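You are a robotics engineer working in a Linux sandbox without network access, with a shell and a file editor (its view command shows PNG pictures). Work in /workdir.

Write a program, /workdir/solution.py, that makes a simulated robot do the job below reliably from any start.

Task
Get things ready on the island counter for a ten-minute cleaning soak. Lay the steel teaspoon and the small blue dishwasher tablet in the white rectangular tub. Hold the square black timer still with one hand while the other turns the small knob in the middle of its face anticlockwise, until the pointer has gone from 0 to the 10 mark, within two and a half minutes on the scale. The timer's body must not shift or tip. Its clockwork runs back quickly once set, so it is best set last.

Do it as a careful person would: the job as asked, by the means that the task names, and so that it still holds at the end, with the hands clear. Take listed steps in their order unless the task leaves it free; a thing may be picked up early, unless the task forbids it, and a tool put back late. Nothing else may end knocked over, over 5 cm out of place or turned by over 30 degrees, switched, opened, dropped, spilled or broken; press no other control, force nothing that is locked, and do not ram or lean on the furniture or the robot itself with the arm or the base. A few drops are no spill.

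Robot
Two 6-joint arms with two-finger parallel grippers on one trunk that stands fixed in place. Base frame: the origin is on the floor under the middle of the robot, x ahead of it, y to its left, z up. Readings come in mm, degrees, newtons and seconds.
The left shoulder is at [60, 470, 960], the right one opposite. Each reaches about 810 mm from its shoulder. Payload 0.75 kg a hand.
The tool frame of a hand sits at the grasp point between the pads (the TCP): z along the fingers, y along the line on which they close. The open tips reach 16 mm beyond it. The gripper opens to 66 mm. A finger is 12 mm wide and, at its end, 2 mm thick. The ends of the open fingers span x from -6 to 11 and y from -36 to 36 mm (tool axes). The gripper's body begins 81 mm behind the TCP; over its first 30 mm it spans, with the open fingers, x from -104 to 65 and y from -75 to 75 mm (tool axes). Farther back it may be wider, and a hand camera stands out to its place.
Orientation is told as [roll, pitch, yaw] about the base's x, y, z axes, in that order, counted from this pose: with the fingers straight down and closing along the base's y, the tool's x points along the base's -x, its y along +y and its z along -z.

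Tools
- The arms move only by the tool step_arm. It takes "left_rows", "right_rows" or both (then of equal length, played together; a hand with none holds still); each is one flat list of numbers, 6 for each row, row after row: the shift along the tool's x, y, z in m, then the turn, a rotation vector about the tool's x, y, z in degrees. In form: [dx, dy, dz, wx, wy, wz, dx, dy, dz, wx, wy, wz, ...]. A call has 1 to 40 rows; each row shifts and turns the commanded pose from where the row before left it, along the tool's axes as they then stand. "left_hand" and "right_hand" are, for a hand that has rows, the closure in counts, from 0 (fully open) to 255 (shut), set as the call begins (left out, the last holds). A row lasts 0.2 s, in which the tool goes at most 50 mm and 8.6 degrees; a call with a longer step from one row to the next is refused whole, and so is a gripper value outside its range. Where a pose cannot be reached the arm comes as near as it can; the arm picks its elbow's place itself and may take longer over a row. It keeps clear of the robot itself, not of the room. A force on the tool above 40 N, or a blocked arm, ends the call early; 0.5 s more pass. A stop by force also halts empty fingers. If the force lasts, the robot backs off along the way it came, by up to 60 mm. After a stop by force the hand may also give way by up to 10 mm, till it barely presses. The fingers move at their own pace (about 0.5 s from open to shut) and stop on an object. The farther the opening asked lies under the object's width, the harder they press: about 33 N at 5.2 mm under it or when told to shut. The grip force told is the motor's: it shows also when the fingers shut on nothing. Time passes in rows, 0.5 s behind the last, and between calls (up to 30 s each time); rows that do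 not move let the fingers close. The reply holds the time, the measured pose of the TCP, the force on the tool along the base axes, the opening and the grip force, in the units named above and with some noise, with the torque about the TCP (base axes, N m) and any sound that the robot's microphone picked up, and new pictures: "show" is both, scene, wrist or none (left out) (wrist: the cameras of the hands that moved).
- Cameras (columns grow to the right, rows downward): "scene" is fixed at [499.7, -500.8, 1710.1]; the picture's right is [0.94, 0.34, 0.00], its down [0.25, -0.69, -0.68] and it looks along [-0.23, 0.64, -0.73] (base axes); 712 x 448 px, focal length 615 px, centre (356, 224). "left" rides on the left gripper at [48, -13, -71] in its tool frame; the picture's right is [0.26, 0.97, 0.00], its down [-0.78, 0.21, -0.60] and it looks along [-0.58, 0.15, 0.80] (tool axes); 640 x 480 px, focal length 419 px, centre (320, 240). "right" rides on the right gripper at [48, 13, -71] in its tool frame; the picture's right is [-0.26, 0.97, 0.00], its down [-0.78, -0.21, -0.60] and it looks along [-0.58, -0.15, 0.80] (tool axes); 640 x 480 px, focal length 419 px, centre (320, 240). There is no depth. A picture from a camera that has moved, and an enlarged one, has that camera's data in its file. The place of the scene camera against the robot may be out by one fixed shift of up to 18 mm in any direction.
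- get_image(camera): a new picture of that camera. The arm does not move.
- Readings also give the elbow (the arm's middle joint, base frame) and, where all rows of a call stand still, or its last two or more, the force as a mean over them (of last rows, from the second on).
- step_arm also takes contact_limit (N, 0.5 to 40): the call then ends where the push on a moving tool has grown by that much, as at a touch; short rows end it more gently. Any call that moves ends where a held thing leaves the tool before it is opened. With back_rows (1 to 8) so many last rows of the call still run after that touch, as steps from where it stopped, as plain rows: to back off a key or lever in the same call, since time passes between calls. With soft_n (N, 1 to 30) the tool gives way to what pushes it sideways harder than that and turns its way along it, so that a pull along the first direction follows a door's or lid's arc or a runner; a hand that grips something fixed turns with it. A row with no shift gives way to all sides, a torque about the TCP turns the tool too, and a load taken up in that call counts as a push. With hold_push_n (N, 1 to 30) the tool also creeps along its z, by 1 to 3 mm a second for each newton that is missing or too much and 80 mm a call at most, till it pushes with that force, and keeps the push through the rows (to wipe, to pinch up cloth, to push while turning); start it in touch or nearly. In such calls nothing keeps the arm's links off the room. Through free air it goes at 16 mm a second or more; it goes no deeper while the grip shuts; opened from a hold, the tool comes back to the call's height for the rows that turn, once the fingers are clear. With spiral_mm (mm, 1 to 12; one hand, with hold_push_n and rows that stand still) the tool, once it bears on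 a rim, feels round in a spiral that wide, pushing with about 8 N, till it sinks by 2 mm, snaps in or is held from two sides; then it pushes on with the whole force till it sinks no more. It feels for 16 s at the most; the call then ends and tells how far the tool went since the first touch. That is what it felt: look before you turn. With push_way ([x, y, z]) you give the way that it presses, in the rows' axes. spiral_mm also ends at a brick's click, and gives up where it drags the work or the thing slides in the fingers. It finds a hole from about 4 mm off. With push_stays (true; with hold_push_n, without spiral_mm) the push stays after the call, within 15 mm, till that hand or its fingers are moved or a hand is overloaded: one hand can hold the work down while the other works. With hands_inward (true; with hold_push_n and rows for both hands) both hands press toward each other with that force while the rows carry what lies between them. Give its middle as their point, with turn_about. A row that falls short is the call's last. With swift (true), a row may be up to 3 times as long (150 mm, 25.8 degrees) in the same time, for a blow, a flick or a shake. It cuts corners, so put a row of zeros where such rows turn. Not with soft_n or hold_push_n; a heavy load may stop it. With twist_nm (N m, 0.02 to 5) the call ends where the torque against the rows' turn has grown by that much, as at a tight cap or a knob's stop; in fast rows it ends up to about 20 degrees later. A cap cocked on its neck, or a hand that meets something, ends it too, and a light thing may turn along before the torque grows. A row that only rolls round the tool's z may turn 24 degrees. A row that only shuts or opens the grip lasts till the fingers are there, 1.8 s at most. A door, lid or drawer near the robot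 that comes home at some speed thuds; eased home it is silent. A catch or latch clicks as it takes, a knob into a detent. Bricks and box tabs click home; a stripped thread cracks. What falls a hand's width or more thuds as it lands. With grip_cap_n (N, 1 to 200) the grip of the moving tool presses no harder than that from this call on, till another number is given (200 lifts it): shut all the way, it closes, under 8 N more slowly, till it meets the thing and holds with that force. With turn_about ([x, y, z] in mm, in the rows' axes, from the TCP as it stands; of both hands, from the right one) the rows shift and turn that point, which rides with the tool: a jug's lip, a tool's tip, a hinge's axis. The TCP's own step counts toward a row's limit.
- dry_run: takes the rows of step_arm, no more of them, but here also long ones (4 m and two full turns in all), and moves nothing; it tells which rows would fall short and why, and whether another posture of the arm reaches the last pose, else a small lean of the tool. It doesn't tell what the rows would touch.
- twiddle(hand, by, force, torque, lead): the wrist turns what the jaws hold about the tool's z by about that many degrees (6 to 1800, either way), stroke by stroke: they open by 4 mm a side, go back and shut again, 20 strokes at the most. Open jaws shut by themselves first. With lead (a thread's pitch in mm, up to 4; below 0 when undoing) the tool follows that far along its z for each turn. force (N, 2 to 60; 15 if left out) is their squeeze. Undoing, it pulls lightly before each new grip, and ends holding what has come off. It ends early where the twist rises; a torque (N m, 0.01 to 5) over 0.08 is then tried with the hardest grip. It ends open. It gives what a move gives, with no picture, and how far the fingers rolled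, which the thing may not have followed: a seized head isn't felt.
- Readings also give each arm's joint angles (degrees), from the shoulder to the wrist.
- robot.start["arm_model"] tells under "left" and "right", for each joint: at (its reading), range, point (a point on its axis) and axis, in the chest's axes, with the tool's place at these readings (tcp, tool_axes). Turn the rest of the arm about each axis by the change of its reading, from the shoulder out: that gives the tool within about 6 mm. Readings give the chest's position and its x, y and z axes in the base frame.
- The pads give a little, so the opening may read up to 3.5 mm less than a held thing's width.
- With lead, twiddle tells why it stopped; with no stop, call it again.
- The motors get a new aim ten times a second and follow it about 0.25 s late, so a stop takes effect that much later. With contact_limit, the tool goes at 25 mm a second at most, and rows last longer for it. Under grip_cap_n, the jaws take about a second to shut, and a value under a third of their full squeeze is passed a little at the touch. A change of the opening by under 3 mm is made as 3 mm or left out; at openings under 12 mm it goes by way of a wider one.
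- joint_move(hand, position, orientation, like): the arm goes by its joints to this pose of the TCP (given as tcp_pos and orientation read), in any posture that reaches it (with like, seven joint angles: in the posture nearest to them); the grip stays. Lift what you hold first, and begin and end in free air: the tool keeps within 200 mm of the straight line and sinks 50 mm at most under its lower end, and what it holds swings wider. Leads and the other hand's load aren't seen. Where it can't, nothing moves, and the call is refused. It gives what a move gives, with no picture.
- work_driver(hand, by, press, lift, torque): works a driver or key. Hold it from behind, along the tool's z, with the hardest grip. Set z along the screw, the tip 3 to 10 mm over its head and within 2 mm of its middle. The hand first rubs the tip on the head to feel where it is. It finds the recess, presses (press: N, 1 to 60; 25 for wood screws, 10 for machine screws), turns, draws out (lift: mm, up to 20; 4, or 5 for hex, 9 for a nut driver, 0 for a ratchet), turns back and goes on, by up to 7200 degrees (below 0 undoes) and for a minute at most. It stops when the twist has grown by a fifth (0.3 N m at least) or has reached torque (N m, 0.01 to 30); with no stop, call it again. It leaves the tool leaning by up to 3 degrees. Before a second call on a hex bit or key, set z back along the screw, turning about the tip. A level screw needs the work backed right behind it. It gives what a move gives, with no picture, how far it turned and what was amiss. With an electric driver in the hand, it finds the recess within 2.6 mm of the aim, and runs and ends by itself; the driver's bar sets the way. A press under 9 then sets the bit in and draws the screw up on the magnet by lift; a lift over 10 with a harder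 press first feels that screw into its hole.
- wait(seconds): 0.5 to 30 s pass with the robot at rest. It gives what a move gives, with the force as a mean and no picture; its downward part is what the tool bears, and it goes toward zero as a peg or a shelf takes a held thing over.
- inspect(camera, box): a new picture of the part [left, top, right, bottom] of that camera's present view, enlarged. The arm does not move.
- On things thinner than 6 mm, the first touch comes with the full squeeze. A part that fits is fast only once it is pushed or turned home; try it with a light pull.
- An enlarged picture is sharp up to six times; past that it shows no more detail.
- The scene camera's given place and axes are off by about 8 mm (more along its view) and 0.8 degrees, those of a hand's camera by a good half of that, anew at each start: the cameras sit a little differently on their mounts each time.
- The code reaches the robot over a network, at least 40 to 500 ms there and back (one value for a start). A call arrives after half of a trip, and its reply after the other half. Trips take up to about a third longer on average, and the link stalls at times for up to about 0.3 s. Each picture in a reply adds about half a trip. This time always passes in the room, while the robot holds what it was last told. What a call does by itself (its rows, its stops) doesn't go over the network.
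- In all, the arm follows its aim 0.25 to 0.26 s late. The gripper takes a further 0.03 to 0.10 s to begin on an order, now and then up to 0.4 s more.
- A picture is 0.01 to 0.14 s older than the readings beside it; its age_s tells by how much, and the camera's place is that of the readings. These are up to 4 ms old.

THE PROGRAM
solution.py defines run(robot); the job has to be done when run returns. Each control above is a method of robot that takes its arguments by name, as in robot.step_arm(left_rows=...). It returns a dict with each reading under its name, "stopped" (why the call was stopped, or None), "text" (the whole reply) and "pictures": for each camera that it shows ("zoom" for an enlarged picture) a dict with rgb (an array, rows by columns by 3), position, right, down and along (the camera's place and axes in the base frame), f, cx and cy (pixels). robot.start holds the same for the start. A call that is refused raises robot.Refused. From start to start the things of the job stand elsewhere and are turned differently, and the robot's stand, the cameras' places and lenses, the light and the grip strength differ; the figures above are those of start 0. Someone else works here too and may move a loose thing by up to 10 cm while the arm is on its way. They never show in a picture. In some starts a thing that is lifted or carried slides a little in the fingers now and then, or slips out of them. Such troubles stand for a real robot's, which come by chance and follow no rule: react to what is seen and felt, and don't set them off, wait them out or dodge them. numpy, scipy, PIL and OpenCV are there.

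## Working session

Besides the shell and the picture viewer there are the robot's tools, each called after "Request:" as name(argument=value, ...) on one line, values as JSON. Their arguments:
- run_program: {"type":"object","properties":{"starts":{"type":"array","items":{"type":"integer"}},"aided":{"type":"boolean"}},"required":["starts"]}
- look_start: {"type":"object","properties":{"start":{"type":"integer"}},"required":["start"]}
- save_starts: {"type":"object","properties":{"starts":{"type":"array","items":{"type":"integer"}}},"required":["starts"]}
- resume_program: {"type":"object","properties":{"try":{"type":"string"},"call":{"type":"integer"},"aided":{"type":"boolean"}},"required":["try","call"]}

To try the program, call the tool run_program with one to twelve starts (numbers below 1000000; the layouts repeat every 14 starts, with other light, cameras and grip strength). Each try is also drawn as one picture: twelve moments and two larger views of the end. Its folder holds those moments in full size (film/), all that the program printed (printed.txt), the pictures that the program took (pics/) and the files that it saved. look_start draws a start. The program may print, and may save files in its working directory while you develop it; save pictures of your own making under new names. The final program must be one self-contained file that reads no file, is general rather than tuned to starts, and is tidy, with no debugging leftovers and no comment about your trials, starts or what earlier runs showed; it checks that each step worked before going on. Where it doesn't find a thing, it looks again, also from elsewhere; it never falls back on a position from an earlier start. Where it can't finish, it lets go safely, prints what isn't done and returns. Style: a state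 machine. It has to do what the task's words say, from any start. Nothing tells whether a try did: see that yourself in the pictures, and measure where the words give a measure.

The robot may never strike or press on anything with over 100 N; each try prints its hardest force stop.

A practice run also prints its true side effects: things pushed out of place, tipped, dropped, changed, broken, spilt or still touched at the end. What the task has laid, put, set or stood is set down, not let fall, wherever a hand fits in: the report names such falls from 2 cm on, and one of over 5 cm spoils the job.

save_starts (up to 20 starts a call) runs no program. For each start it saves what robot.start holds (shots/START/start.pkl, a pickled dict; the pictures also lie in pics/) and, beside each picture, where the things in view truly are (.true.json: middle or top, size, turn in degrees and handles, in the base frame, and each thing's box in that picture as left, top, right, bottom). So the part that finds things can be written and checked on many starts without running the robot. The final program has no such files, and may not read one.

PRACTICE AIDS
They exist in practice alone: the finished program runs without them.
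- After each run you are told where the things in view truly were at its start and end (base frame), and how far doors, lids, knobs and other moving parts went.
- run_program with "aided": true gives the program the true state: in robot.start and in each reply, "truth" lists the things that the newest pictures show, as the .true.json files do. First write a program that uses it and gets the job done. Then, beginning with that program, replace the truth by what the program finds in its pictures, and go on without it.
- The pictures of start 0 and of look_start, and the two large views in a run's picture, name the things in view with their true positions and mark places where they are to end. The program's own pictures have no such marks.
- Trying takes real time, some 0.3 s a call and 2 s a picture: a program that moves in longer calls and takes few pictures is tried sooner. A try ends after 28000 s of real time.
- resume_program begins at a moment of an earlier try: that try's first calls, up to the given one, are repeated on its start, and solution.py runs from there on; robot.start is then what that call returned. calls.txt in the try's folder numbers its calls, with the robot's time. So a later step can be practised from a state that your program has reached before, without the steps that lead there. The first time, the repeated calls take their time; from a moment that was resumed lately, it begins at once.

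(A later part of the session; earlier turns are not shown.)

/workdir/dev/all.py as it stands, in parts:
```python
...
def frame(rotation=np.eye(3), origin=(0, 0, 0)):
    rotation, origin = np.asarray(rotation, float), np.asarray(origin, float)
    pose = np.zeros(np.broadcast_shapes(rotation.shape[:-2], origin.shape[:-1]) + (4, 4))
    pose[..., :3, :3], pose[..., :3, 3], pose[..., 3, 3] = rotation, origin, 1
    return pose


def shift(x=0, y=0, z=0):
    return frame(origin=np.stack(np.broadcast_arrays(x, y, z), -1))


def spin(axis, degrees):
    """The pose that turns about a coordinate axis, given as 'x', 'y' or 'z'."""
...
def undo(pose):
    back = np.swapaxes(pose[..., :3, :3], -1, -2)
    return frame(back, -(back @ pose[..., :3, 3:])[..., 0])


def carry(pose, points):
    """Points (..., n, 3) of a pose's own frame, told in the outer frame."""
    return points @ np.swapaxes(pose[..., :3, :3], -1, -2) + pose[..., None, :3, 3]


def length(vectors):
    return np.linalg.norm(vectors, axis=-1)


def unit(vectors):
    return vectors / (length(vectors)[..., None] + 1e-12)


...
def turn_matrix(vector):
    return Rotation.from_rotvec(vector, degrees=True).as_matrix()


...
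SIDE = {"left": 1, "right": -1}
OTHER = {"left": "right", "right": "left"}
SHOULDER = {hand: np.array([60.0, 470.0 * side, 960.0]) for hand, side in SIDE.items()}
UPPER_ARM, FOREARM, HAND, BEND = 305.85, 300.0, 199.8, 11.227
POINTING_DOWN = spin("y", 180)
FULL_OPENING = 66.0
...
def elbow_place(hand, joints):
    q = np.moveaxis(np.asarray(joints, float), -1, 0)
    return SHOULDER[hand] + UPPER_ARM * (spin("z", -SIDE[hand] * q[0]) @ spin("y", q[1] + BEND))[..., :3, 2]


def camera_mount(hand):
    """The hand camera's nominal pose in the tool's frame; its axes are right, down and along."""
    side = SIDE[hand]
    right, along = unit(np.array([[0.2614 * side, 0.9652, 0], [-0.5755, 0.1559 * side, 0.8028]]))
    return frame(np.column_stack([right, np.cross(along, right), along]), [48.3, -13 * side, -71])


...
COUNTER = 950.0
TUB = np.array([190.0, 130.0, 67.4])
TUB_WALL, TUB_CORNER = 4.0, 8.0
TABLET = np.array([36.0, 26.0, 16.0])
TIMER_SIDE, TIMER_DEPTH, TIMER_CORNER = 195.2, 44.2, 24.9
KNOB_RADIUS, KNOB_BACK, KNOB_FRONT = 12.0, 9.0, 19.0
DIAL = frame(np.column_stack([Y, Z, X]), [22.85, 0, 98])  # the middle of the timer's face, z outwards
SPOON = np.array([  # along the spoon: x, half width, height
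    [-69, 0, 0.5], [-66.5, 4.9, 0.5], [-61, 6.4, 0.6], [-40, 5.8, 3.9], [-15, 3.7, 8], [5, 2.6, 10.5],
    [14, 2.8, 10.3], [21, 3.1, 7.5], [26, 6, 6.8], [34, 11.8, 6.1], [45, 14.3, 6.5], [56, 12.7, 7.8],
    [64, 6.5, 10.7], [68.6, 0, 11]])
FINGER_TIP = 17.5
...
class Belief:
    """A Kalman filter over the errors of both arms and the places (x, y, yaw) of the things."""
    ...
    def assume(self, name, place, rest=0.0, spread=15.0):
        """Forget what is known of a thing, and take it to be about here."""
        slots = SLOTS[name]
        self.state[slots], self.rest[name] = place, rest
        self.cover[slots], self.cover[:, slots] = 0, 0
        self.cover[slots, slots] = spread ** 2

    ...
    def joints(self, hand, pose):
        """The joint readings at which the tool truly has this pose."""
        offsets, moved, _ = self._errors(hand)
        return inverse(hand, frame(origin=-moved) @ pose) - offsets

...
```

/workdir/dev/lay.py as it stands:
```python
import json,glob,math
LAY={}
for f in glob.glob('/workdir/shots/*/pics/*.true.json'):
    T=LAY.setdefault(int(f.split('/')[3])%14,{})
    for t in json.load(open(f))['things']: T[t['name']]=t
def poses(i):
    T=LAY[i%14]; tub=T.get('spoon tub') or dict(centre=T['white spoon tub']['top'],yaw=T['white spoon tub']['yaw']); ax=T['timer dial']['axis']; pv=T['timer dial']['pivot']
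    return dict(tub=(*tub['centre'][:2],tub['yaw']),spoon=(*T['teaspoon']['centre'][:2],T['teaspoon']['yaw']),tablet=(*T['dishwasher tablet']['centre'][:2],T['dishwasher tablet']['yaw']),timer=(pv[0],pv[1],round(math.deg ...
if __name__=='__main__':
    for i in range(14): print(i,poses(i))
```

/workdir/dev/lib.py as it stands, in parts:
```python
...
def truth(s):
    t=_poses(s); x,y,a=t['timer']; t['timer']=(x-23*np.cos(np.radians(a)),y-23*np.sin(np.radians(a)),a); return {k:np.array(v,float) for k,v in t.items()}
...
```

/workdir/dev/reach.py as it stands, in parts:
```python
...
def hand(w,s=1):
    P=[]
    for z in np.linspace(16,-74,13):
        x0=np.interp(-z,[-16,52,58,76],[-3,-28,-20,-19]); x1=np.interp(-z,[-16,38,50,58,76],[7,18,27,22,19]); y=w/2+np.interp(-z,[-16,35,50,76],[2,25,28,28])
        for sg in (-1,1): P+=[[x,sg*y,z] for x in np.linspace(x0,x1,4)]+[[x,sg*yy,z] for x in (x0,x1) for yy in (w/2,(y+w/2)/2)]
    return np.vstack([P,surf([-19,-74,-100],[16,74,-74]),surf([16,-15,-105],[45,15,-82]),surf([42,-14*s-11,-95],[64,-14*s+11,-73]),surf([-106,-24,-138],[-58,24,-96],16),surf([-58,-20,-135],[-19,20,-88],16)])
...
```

View /workdir/my/p.png

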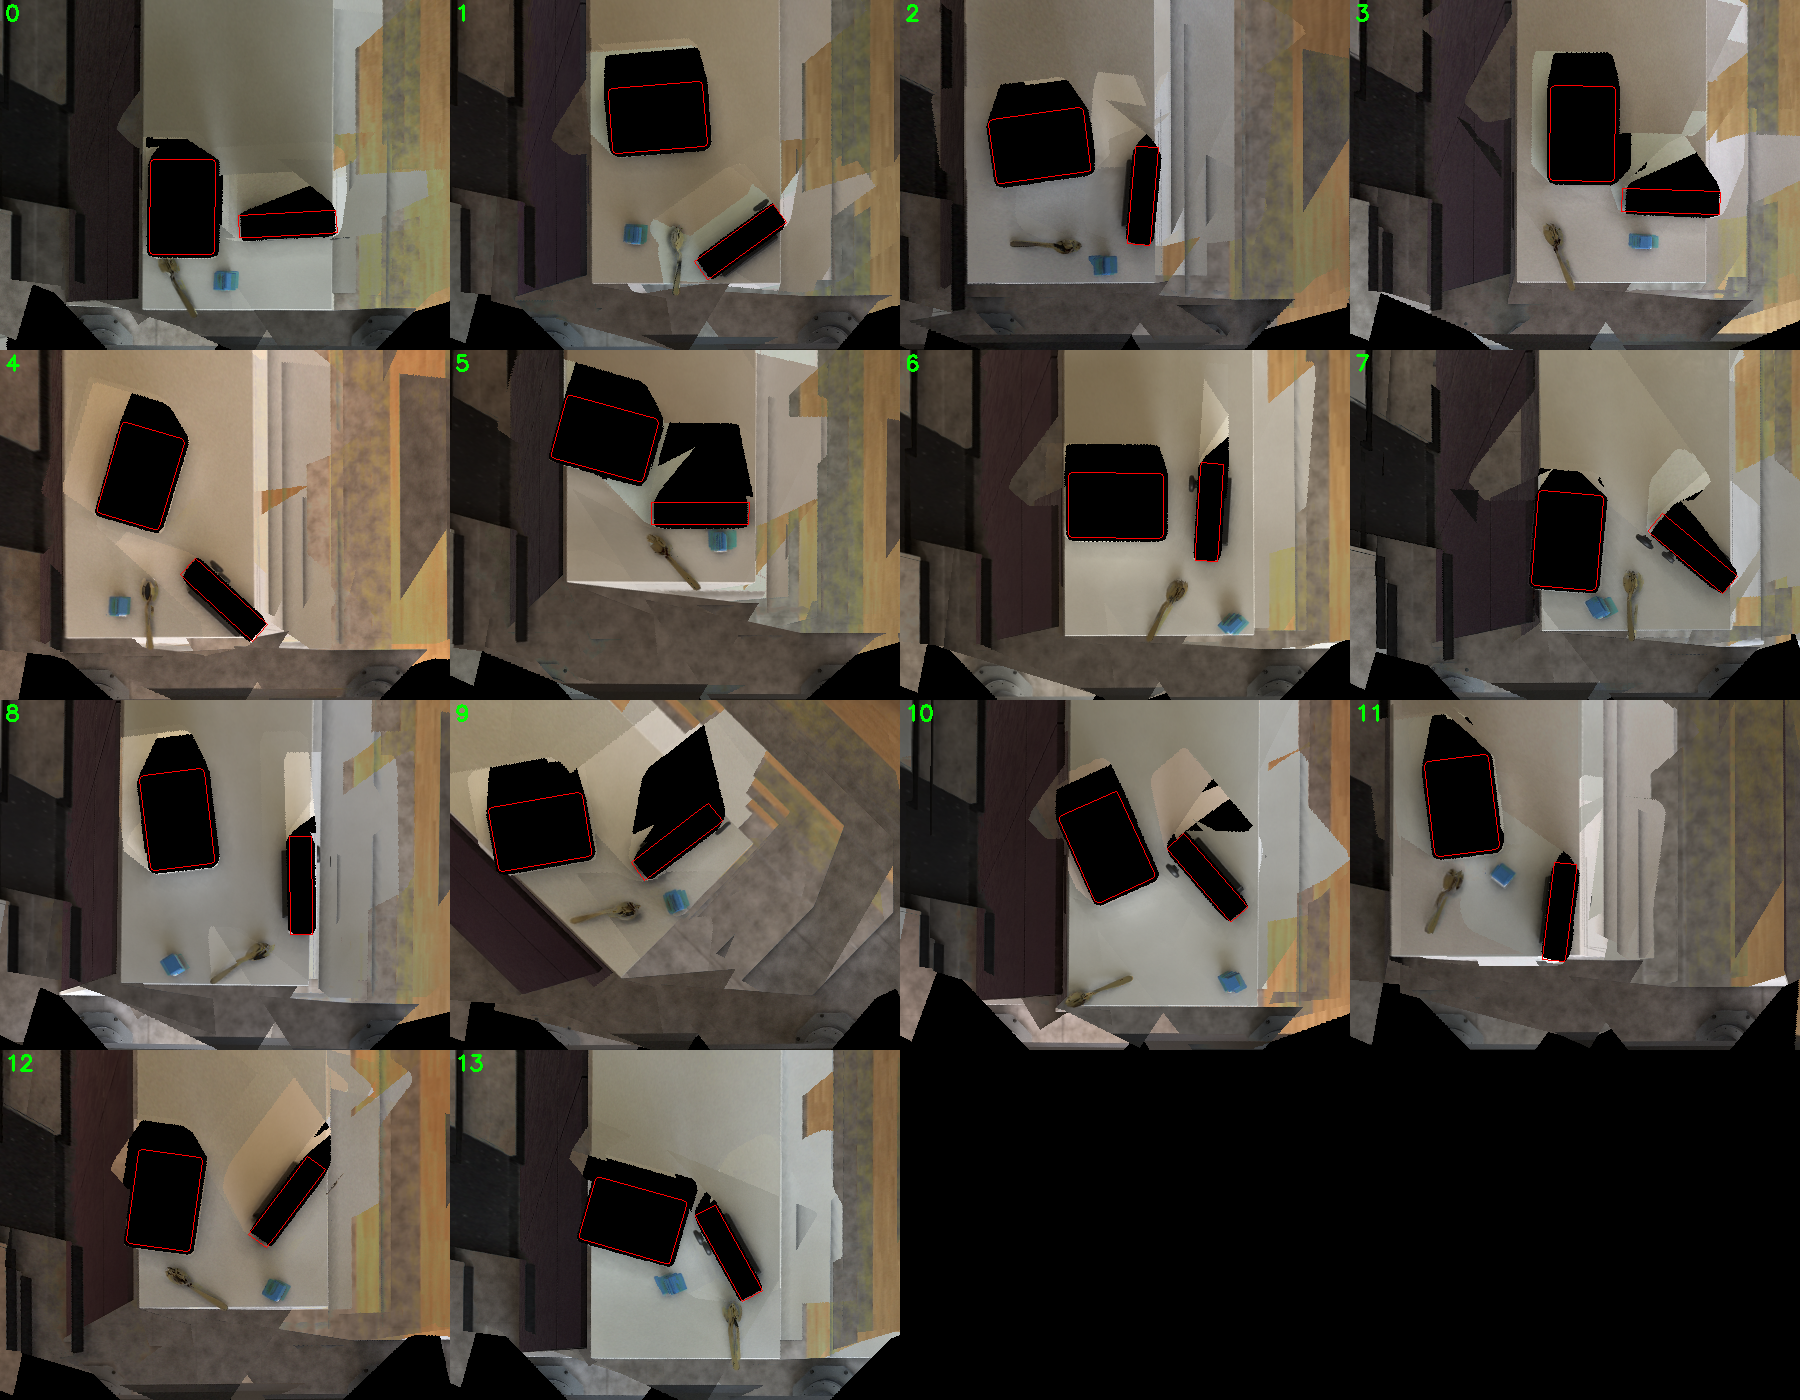

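```bash
cd /workdir/src; cat > p5_plan.py <<'EOF'


# ------------------------------------------------------------------------------------ planning

JOINT_LOW = np.array([-100, -50, 24, -168, 10, -168])
JOINT_HIGH = np.array([110, 66, 150, 168, 120, 168])
INFEASIBLE = 100.0
FAR = 40.0  # gaps wider than this are all the same to a plan


def box_cloud(low, high, pitch, radius):
    axes = [np.linspace(a, b, 1 + int(np.ceil((b - a) / pitch))) for a, b in zip(low, high)]
    grid = np.stack(np.meshgrid(*axes), -1).reshape(-1, 3)
    grid = grid[((grid == low) | (grid == high)).any(1)]
    return np.column_stack([grid, np.full(len(grid), radius)])


def hand_cloud(hand, opening):
    """The gripper, its camera and the wrist as balls (x, y, z, radius) in the tool's frame."""
    fingers = []
    for z in np.linspace(FINGER_TIP, -70, 11):
        back = np.interp(-z, [-FINGER_TIP, 52, 58, 76], [-3, -28, -20, -19])
        front = np.interp(-z, [-FINGER_TIP, 38, 50, 58, 76], [7, 18, 27, 22, 19])
        inner = opening / 2 + np.interp(-z, [-FINGER_TIP, 56], [0, 7])
        outer = opening / 2 + np.interp(-z, [-FINGER_TIP, 35, 50], [2, 25, 28])
        fingers += [[x, side * y, z, np.interp(-z, [0, 60], [0, 2])] for side in (-1, 1)
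                    for x, y in ((back, inner), (front, inner), (back, outer), ((back + front) / 2, outer), (front, outer))]
    y = -14 * SIDE[hand]
    return np.vstack([fingers, box_cloud([-15, -70, -96], [12, 70, -78], 18, 7),
                      box_cloud([30, y - 8, -92], [61, y + 8, -76], 16, 6),
                      box_cloud([-98, -16, -130], [-30, 16, -102], 23, 12),
                      [[0, 0, z, 44] for z in (-135, -165, -200)]])


def link_balls(hand, joints, tool):
    """The upper arm and the forearm as balls."""
    elbow, wrist = elbow_place(hand, joints), tool[..., :3, 3] - HAND * tool[..., :3, 2]
    centres = [SHOULDER[hand] + (elbow - SHOULDER[hand]) * part for part in (0.6, 0.75, 0.9, 1)]
    centres += [elbow + (wrist - elbow) * part for part in np.arange(1, 8) / 8]
    centres = np.stack(centres, -2)
    return np.concatenate([centres, np.full(centres.shape[:-1] + (1,), 45.0)], -1)


def moved_cloud(pose, cloud):
    centres = carry(pose, cloud[:, :3])
    return np.concatenate([centres, np.broadcast_to(cloud[:, 3:], centres.shape[:-1] + (1,))], -1)


def arm_cloud(hand, joints, tool, cloud):
    return np.concatenate([moved_cloud(tool, cloud), link_balls(hand, joints, tool)], -2)


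def box_gap(points, half, corner=0.0):
    """Distance to a box about the origin; below zero inside."""
    beyond = np.abs(points) - half + corner
    return length(np.maximum(beyond, 0)) + np.minimum(beyond.max(-1), 0) - corner


def prism_gap(across, along):
    return np.hypot(np.maximum(across, 0), np.maximum(along, 0)) + np.minimum(np.maximum(across, along), 0)


def timer_gap(points):
    x, y, z = carry(undo(DIAL), points).T
    body = prism_gap(box_gap(np.column_stack([x, y]), 98, TIMER_CORNER), np.abs(points[:, 0]) - DIAL[0, 3])
    knob = prism_gap(np.hypot(x, y) - KNOB_RADIUS, np.abs(z) - KNOB_FRONT)
    return np.minimum(np.minimum(body, knob), box_gap(points - [-25, 0, 0], [15, 80, 12]))


def tub_gap(points):
    wall = np.abs(box_gap(points[:, :2], TUB[:2] / 2, TUB_CORNER) + TUB_WALL / 2) - TUB_WALL / 2
    return prism_gap(wall, points[:, 2] - TUB[2])


def spoon_gap(points):
    return np.minimum(box_gap(points, [69, 6, 11]), box_gap(points - [46, 0, 0], [23, 15, 11], 6))


def tablet_gap(points):
    return box_gap(points, TABLET * [0.5, 0.5, 1])


GAPS = {"timer": (timer_gap, 110, 196), "tub": (tub_gap, 116, 68),  # with radius and height
        "spoon": (spoon_gap, 70, 16), "tablet": (tablet_gap, 23, 20)}
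BODIES = {"spoon": np.array([[x, side * w, z - 1, 1] for x, w, z in SPOON for side in (-1, 1)] + [[45, 0, 1, 1]]),
          "tablet": box_cloud(TABLET * [-0.5, -0.5, 0], TABLET * [0.5, 0.5, 1], 18, 0),
          "tub": box_cloud([-93, -63, 2], [93, 63, 65], 22, 2)}


def shortfall(value, wanted):
    return np.maximum(wanted - value, 0)


def gap_cost(gap, wanted=10.0, least=2.0):
    return shortfall(gap, wanted) ** 2 / wanted + (gap < least) * INFEASIBLE


def posture_cost(joints):
    """The cost of sequences of postures (..., k, 6): stretched, singular or beyond a limit."""
    beyond = (shortfall(joints, JOINT_LOW) + shortfall(JOINT_HIGH, joints)).sum(-1)
    block = np.maximum(np.cos(np.radians(joints[..., 5] - 180)), 0) ** 0.25  # camera block towards the forearm
    beyond += shortfall(JOINT_HIGH[4] - 28 * block, joints[..., 4])
    cost = (shortfall(joints[..., 2], 50) ** 2 / 50 + shortfall(joints[..., 4], 30) ** 2 / 50
            + (shortfall(140, np.abs(joints[..., [3, 5]])) ** 2).sum(-1) / 400 + (joints[..., 3] / 120) ** 2
            + (beyond > 0) * INFEASIBLE + beyond)
    return cost.max(-1) + INFEASIBLE * (np.abs(np.diff(joints, axis=-2)) > 70).any((-1, -2))


def evolve(cheap_cost, dear_cost, low, high, rng, size=100, rounds=70):
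    """Differential evolution; the dear part of the cost is reckoned only where it can matter."""
    low, high = np.asarray(low, float), np.asarray(high, float)
    pool = rng.uniform(low, high, (40 * size, len(low)))
    costs = cheap_cost(pool)
    chosen = np.argsort(costs)[:6 * size]
    pool, costs = pool[chosen], costs[chosen] + dear_cost(pool[chosen])
    chosen = np.argsort(costs)[:size]
    pool, costs = pool[chosen], costs[chosen]
    for _ in range(rounds):
        leaders = pool[rng.choice(np.argsort(costs)[:size // 5], size)]
        pull, stir = rng.uniform(0, 1, (2, size, 1))
        trials = pool + (pull > 0.5) * (leaders - pool) + stir ** 2 * (rng.permutation(pool) - rng.permutation(pool))
        trials = np.clip(np.where(rng.random(pool.shape) < 0.85, trials, pool), low, high)
        trial_costs = cheap_cost(trials)
        hopeful = trial_costs < costs
        if hopeful.any():
            trial_costs[hopeful] += dear_cost(trials[hopeful])
        better = trial_costs < costs
        pool[better], costs[better] = trials[better], trial_costs[better]
    return pool[costs.argmin()], costs.min()


# A leg is a short motion near a thing: tool poses, the fingers' opening, and the things that the
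# hand need not keep clear of meanwhile.
Leg = namedtuple("Leg", "poses opening ignored")
Plan = namedtuple("Plan", "cost hand legs choice")


class Planner:
    """Plans one arm's motions among the things and some balls that stand for the other arm."""

    def __init__(self, belief, hand, balls=None):
        self.belief, self.hand, self.balls = belief, hand, balls
        self.tree = None if balls is None else cKDTree(balls[:, :3])
        self.rng = np.random.default_rng(0)

    def thing_gaps(self, cloud, ignored=()):
        """The least gap between clouds of balls (..., n, 4) and the things."""
        balls = cloud.reshape(-1, 4)
        gaps, lows = np.full(len(balls), FAR), balls[:, 2] - balls[:, 3] - COUNTER
        for name in set(self.belief.rest) - set(ignored):
            gap, radius, height = GAPS[name]
            pose = self.belief.pose(name)
            near = np.flatnonzero(lows < height + FAR)
            near = near[length(balls[near, :2] - pose[:2, 3]) < radius + FAR + balls[near, 3]]
            gaps[near] = np.minimum(gaps[near], gap(carry(undo(pose), balls[near, :3])) - balls[near, 3])
        return gaps.reshape(cloud.shape[:-1]).min(-1)

    def gaps(self, joints, tool, cloud, ignored=()):
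        """The arm's least gaps: to the things and the counter, and to the other arm."""
        balls = arm_cloud(self.hand, joints, tool, cloud)
        heights = balls[..., 2] - balls[..., 3] - COUNTER
        heights[..., :len(cloud)] += np.interp(cloud[:, 2], [-30, 5], [0, 12])  # the tips may touch down
        room = np.minimum(heights, balls[..., 0] - balls[..., 3] + 100).min(-1)
        apart = np.full(room.shape, FAR)
        if self.tree is not None:
            some = np.concatenate([balls[..., :-14:3, :], balls[..., -14:, :]], -2)
            distance, nearest = self.tree.query(some[..., :3], distance_upper_bound=FAR + 90)
            apart = np.minimum(apart, (distance - some[..., 3] - np.r_[self.balls[:, 3], 0][nearest]).min(-1))
        return np.minimum(room, self.thing_gaps(balls, ignored)), apart

    def best(self, motion, low, high, **effort):
        """The best of a family of motions; motion(choices) gives their legs and what speaks against them."""
        def cheap_cost(choices):
            legs, cost = motion(*choices.T)
            return cost + sum(posture_cost(self.belief.joints(self.hand, leg.poses)) for leg in legs)

        def dear_cost(choices):
            cost = 0
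            for leg in motion(*choices.T)[0]:
                room, apart = self.gaps(self.belief.joints(self.hand, leg.poses), leg.poses,
                                        hand_cloud(self.hand, leg.opening), leg.ignored)
                cost = cost + gap_cost(room.min(-1)) + gap_cost(apart.min(-1), 35, 15) / 3
            return cost

        choice, cost = evolve(cheap_cost, dear_cost, low, high, self.rng, **effort)
        return Plan(cost, self.hand, [leg._replace(poses=leg.poses[0]) for leg in motion(*choice[:, None])[0]], choice)

    def towards_shoulder(self, points):
        return unit((SHOULDER[self.hand] - points) * [1, 1, 0])

    # ---- the spoon and the tablet

    @staticmethod
    def grasp(name, along, quarter, pitch, roll):
        """The tool's pose in a small thing's frame, and the point by which it holds it."""
        if name == "spoon":
            point, tips, yaw = shift(along, 0, np.interp(along, SPOON[:, 0], SPOON[:, 2]) - 1), 0.5, quarter // 2 * 180
        else:
            point, tips, yaw = shift(0 * along, 0, 10), 2.0, quarter // 1 * 90
        depth = (point[:, 2, 3] - tips - 5 * np.abs(np.sin(np.radians(pitch)))) / np.cos(np.radians(pitch))
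        tool = point @ spin("z", yaw) @ spin("x", roll) @ spin("y", pitch) @ POINTING_DOWN
        return tool @ shift(-2, 0, depth - FINGER_TIP), point

    def lowering(self, pose, point, lean, tilt, height):
        """Poses from above down to `pose`; higher up they lean towards the shoulder about `point`."""
        way, parts = self.towards_shoulder(point), np.array([1, 0.7, 0.35, 0])[:, None, None]
        turns = turn_matrix((np.cross(Z, way) * tilt[:, None] * parts).reshape(-1, 3)).reshape(4, -1, 3, 3)
        raised = frame(turns, point + (Z + way * lean[:, None]) * height * parts) @ frame(origin=-point)
        return np.swapaxes(raised @ pose, 0, 1)

    def transfer(self, name, site, with_pick=True):
        """Pick a small thing up and set it down; site(a, b) gives the floor's point and a cost."""
        start = self.belief.pose(name)
        most_roll, openings = (12, (30, 16)) if name == "spoon" else (5, (52, 42))

        def motion(along, quarter, pitch, roll, pick_lean, pick_tilt, a, b, yaw, tip_x, tip_y, fall, lean, tilt):
            tool, point = self.grasp(name, along, quarter, pitch, roll)
            floor, cost = site(a, b)
            laid = spin("z", yaw) @ point @ spin("x", tip_x) @ spin("y", tip_y) @ undo(point)
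            lowest = (carry(laid, BODIES[name][:, :3])[..., 2] - BODIES[name][:, 3]).min(-1)
            lowest = np.minimum(lowest, carry(laid @ tool, hand_cloud(self.hand, openings[1])[:10, :3])[..., 2].min(-1))
            laid = frame(origin=floor + Z * (fall - lowest)[:, None]) @ laid
            pick = self.lowering(start, (start @ point)[:, :3, 3], pick_lean, pick_tilt, 70)
            put = self.lowering(laid, (laid @ point)[:, :3, 3], lean, tilt, 85)
            for poses, wanted in ((pick[:, :2], 6), (put, 10))[not with_pick:]:
                cost = cost + gap_cost(self.thing_gaps(moved_cloud(poses, BODIES[name]), [name]).min(-1), wanted)
            drop = fall - lowest
            cost = (cost + (pitch / 35) ** 2 + (roll / most_roll) ** 2 + (along / 10) ** 2 + (drop / 5) ** 2
                    + (tip_x ** 2 + tip_y ** 2) / 15 ** 2 + (pick_tilt ** 2 + tilt ** 2) / 30 ** 2
                    + (pick_lean ** 2 + lean ** 2) / 2 + (name == "tablet") * (quarter // 1 % 2) * 1.5)
            legs = [Leg(pick @ tool[:, None], openings[0], [name]), Leg(put @ tool[:, None], openings[1], [name])]
            return legs[not with_pick:], cost

        return self.best(motion, [-18, 0, -55, -most_roll, -0.8, -15, -1, -1, -180, -25, -25, 0, 0, 0],
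                         [12, 3.99, 55, most_roll, 1.2, 25, 1, 1, 180, 25, 25, 40, 1, 25], rounds=120)

    def in_tub(self, a, b):
        return carry(self.belief.pose("tub"), np.column_stack([70 * a, 42 * b, TUB_WALL + 0 * a])), 0

    # ---- the timer

    def hold(self):
        """Pinch the timer's rim from both faces."""
        dial = self.belief.pose("timer") @ DIAL

        def motion(around, skew, flip):
            turn = np.radians(around)
            radius = 86 / (np.cos(turn) ** 10 + np.sin(turn) ** 10) ** 0.1
            grip = (dial @ spin("z", around) @ shift(0, radius, -DIAL[0, 3]) @ spin("z", skew) @ spin("x", 90)
                    @ spin("z", flip // 1 * 180))
            poses = grip[:, None] @ shift(-2, 0, 10 - FINGER_TIP - np.array([70, 35, 0]))
            return [Leg(poses, FULL_OPENING, [])], (skew / 30) ** 2 + np.cos(turn) + 1

        return self.best(motion, [-125, -55, 0], [125, 55, 1.99], size=50, rounds=25)

    def turn(self, sweep):
        """Pinch the knob across its axis and swing the hand about that axis."""
        dial = self.belief.pose("timer") @ DIAL

        def motion(around, slant):
            grip = spin("z", around) @ shift(z=14.5) @ spin("y", slant) @ POINTING_DOWN @ shift(-2, 0, 8 - FINGER_TIP)
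            back = unit(Z - 1.5 * grip[:, :3, 2]) * 60
            away = [frame(origin=back * part) @ grip for part in (1, 0.5)]
            swing = [spin("z", sweep * part) @ grip for part in np.linspace(0, 1, 5)]
            poses = dial @ np.stack(away + swing + [spin("z", sweep) @ pose for pose in away[::-1]], 1)
            sight = unit((away[0] @ camera_mount(self.hand))[:, :3, 3])[:, 2]
            return [Leg(poses, 46, [])], (slant / 40) ** 2 + 20 * shortfall(sight, 0.45)

        return self.best(motion, [-200, -78], [200, 78], size=50, rounds=25)

    def swept(self, plan):
        """The balls that this arm passes through in a plan."""
        return np.vstack([arm_cloud(self.hand, self.belief.joints(self.hand, leg.poses), leg.poses,
                                    hand_cloud(self.hand, leg.opening)).reshape(-1, 4) for leg in plan.legs])
EOF
cd ../dev; cat > t4.py <<'EOF'
from lib import *
from multiprocessing import Pool
def belief(i):
    b=Belief()
    for n,p in truth(i).items(): b.assume(n,p)
    return b
def desc(P,p):
    o=f'{p.hand[0]} {p.cost:.1f} {p.choice}'
    for leg in p.legs:
        q=P.belief.joints(p.hand,leg.poses); room,apart=P.gaps(q,leg.poses,hand_cloud(p.hand,leg.opening),leg.ignored)
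        o+=f' |el {q[:,2].min():.0f} q5 {q[:,4].min():.0f}-{q[:,4].max():.0f} gap {room.min():.1f} {apart.min():.0f}'
    return o
def timer(i):
    b=belief(i); b.rest.pop('spoon'); b.rest.pop('tablet'); out=[]; t=time.time()
    for h in SIDE:
        for sweep in (68,34):
            P=Planner(b,h); k=P.turn(sweep); Q=Planner(b,OTHER[h],P.swept(k)); g=Q.hold()
            if k.cost+g.cost<200: out.append(f'  {sweep} turn {desc(P,k)}   hold {desc(Q,g)}')
            if k.cost<10: break
    return f'{i} {time.time()-t:.1f}s\n'+'\n'.join(out)
def small(i):
    b=belief(i); out=[]; t=time.time()
    for n in ('spoon','tablet'):
        P=Planner(b,'left'); p=P.transfer(n,P.in_tub); out.append(f'  {n} {desc(P,p)}')
        if p.cost>20: p=P.transfer(n,P.in_tub,False); out.append(f'    put only {desc(P,p)}')
        b.rest.pop(n)
    return f'{i} {time.time()-t:.1f}s\n'+'\n'.join(out)
if __name__=='__main__':
  with Pool(2) as p:
    for o in p.imap(globals()[sys.argv[1]],[int(a) for a in sys.argv[2:]] or range(14)): print(o)
EOF
export OMP_NUM_THREADS=1 OPENBLAS_NUM_THREADS=1; python t4.py timer
```

```text
0 2.7s
  68 turn l 2.6 [-30.9 -10.2] |el 47 q5 68-78 gap 5.7 40   hold r 1.5 [-99.6   6.8   0. ] |el 101 q5 85-93 gap 10.0 40
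  68 turn r 2.0 [106.6   0. ] |el 107 q5 69-76 gap 6.5 40   hold l 1.7 [70.3 -6.7  1.7] |el 71 q5 51-57 gap 10.1 40
1 5.1s
  68 turn l 192.5 [-188.7  -59. ] |el -3 q5 44-93 gap 2.0 40   hold r 3.1 [74.6 15.4  0. ] |el 43 q5 111-118 gap 9.6 40
  34 turn l 4.3 [177.5 -49. ] |el 45 q5 55-68 gap 5.5 40   hold r 3.1 [74.6 15.4  0. ] |el 43 q5 111-118 gap 9.6 40
2 4.3s
  68 turn r 2.0 [3.8 0. ] |el 83 q5 61-68 gap 6.5 40   hold l 1.7 [81.3 -7.1  1.8] |el 78 q5 62-69 gap 10.1 40
3 3.1s
  68 turn l 150.6 [-29.7 -24.9] |el 24 q5 42-62 gap -9.1 40   hold r 1.5 [-99.6   7.6   0.3] |el 99 q5 88-96 gap 10.1 40
  34 turn l 4.2 [-22.6 -33.5] |el 44 q5 31-46 gap 5.1 40   hold r 1.5 [-99.6   7.6   0.3] |el 99 q5 88-96 gap 10.1 40
  68 turn r 2.1 [106.7  -0. ] |el 113 q5 67-74 gap 6.5 40   hold l 1.6 [88.9 -7.5  1.6] |el 49 q5 54-60 gap 10.1 40
4 4.1s
  68 turn r 4.8 [-60.9 -56.2] |el 43 q5 43-83 gap 5.9 40   hold l 178.0 [-40.5 -55.    0.6] |el 1 q5 107-113 gap 7.9 40
5 2.8s
  68 turn l 1.9 [-0.9  0. ] |el 53 q5 62-68 gap 6.5 40   hold r 1.6 [-99.9   7.2   0. ] |el 65 q5 75-82 gap 10.0 40
  68 turn r 1.9 [110.9   0. ] |el 68 q5 61-68 gap 6.5 40   hold l 1.6 [92.4 -7.2  1.2] |el 56 q5 68-75 gap 10.0 40
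6 5.9s
  34 turn l 140.0 [-12.9  53.9] |el 30 q5 11-38 gap -7.1 40   hold r 3.3 [-42.3  -0.    0.1] |el 50 q5 76-86 gap 10.1 23
7 2.3s
  68 turn l 2.6 [-42.6  -0. ] |el 47 q5 26-34 gap 6.5 40   hold r 1.7 [-61.7   5.9   0. ] |el 116 q5 40-52 gap 10.1 40
8 4.6s
  68 turn r 1.8 [1.5 0. ] |el 78 q5 80-86 gap 6.5 40   hold l 176.0 [71.2 11.9  0.1] |el 1 q5 76-83 gap 5.6 40
9 3.6s
  68 turn r 3.3 [53.7 34. ] |el 50 q5 29-42 gap 5.1 40   hold l 1.6 [61.9 -1.5  0.6] |el 74 q5 32-35 gap 10.1 33
10 4.0s
  68 turn l 3.6 [ 9.5 27.7] |el 44 q5 24-46 gap 5.1 40   hold r 3.1 [-44.    1.    0.5] |el 81 q5 53-61 gap 10.1 23
11 4.0s
  68 turn r 2.1 [4.7 0. ] |el 84 q5 52-58 gap 6.5 40   hold l 1.7 [73.2 -6.8  1.4] |el 96 q5 59-68 gap 10.1 40
12 4.1s
  68 turn r 2.5 [-0.6  0. ] |el 100 q5 42-48 gap 6.5 40   hold l 1.5 [68.6 -6.4  1.4] |el 55 q5 30-32 gap 10.1 40
13 4.1s
  68 turn l 3.5 [51.4 39. ] |el 55 q5 29-51 gap 5.1 40   hold r 2.9 [-104.2   25.6    0.9] |el 125 q5 35-39 gap 10.1 31
```

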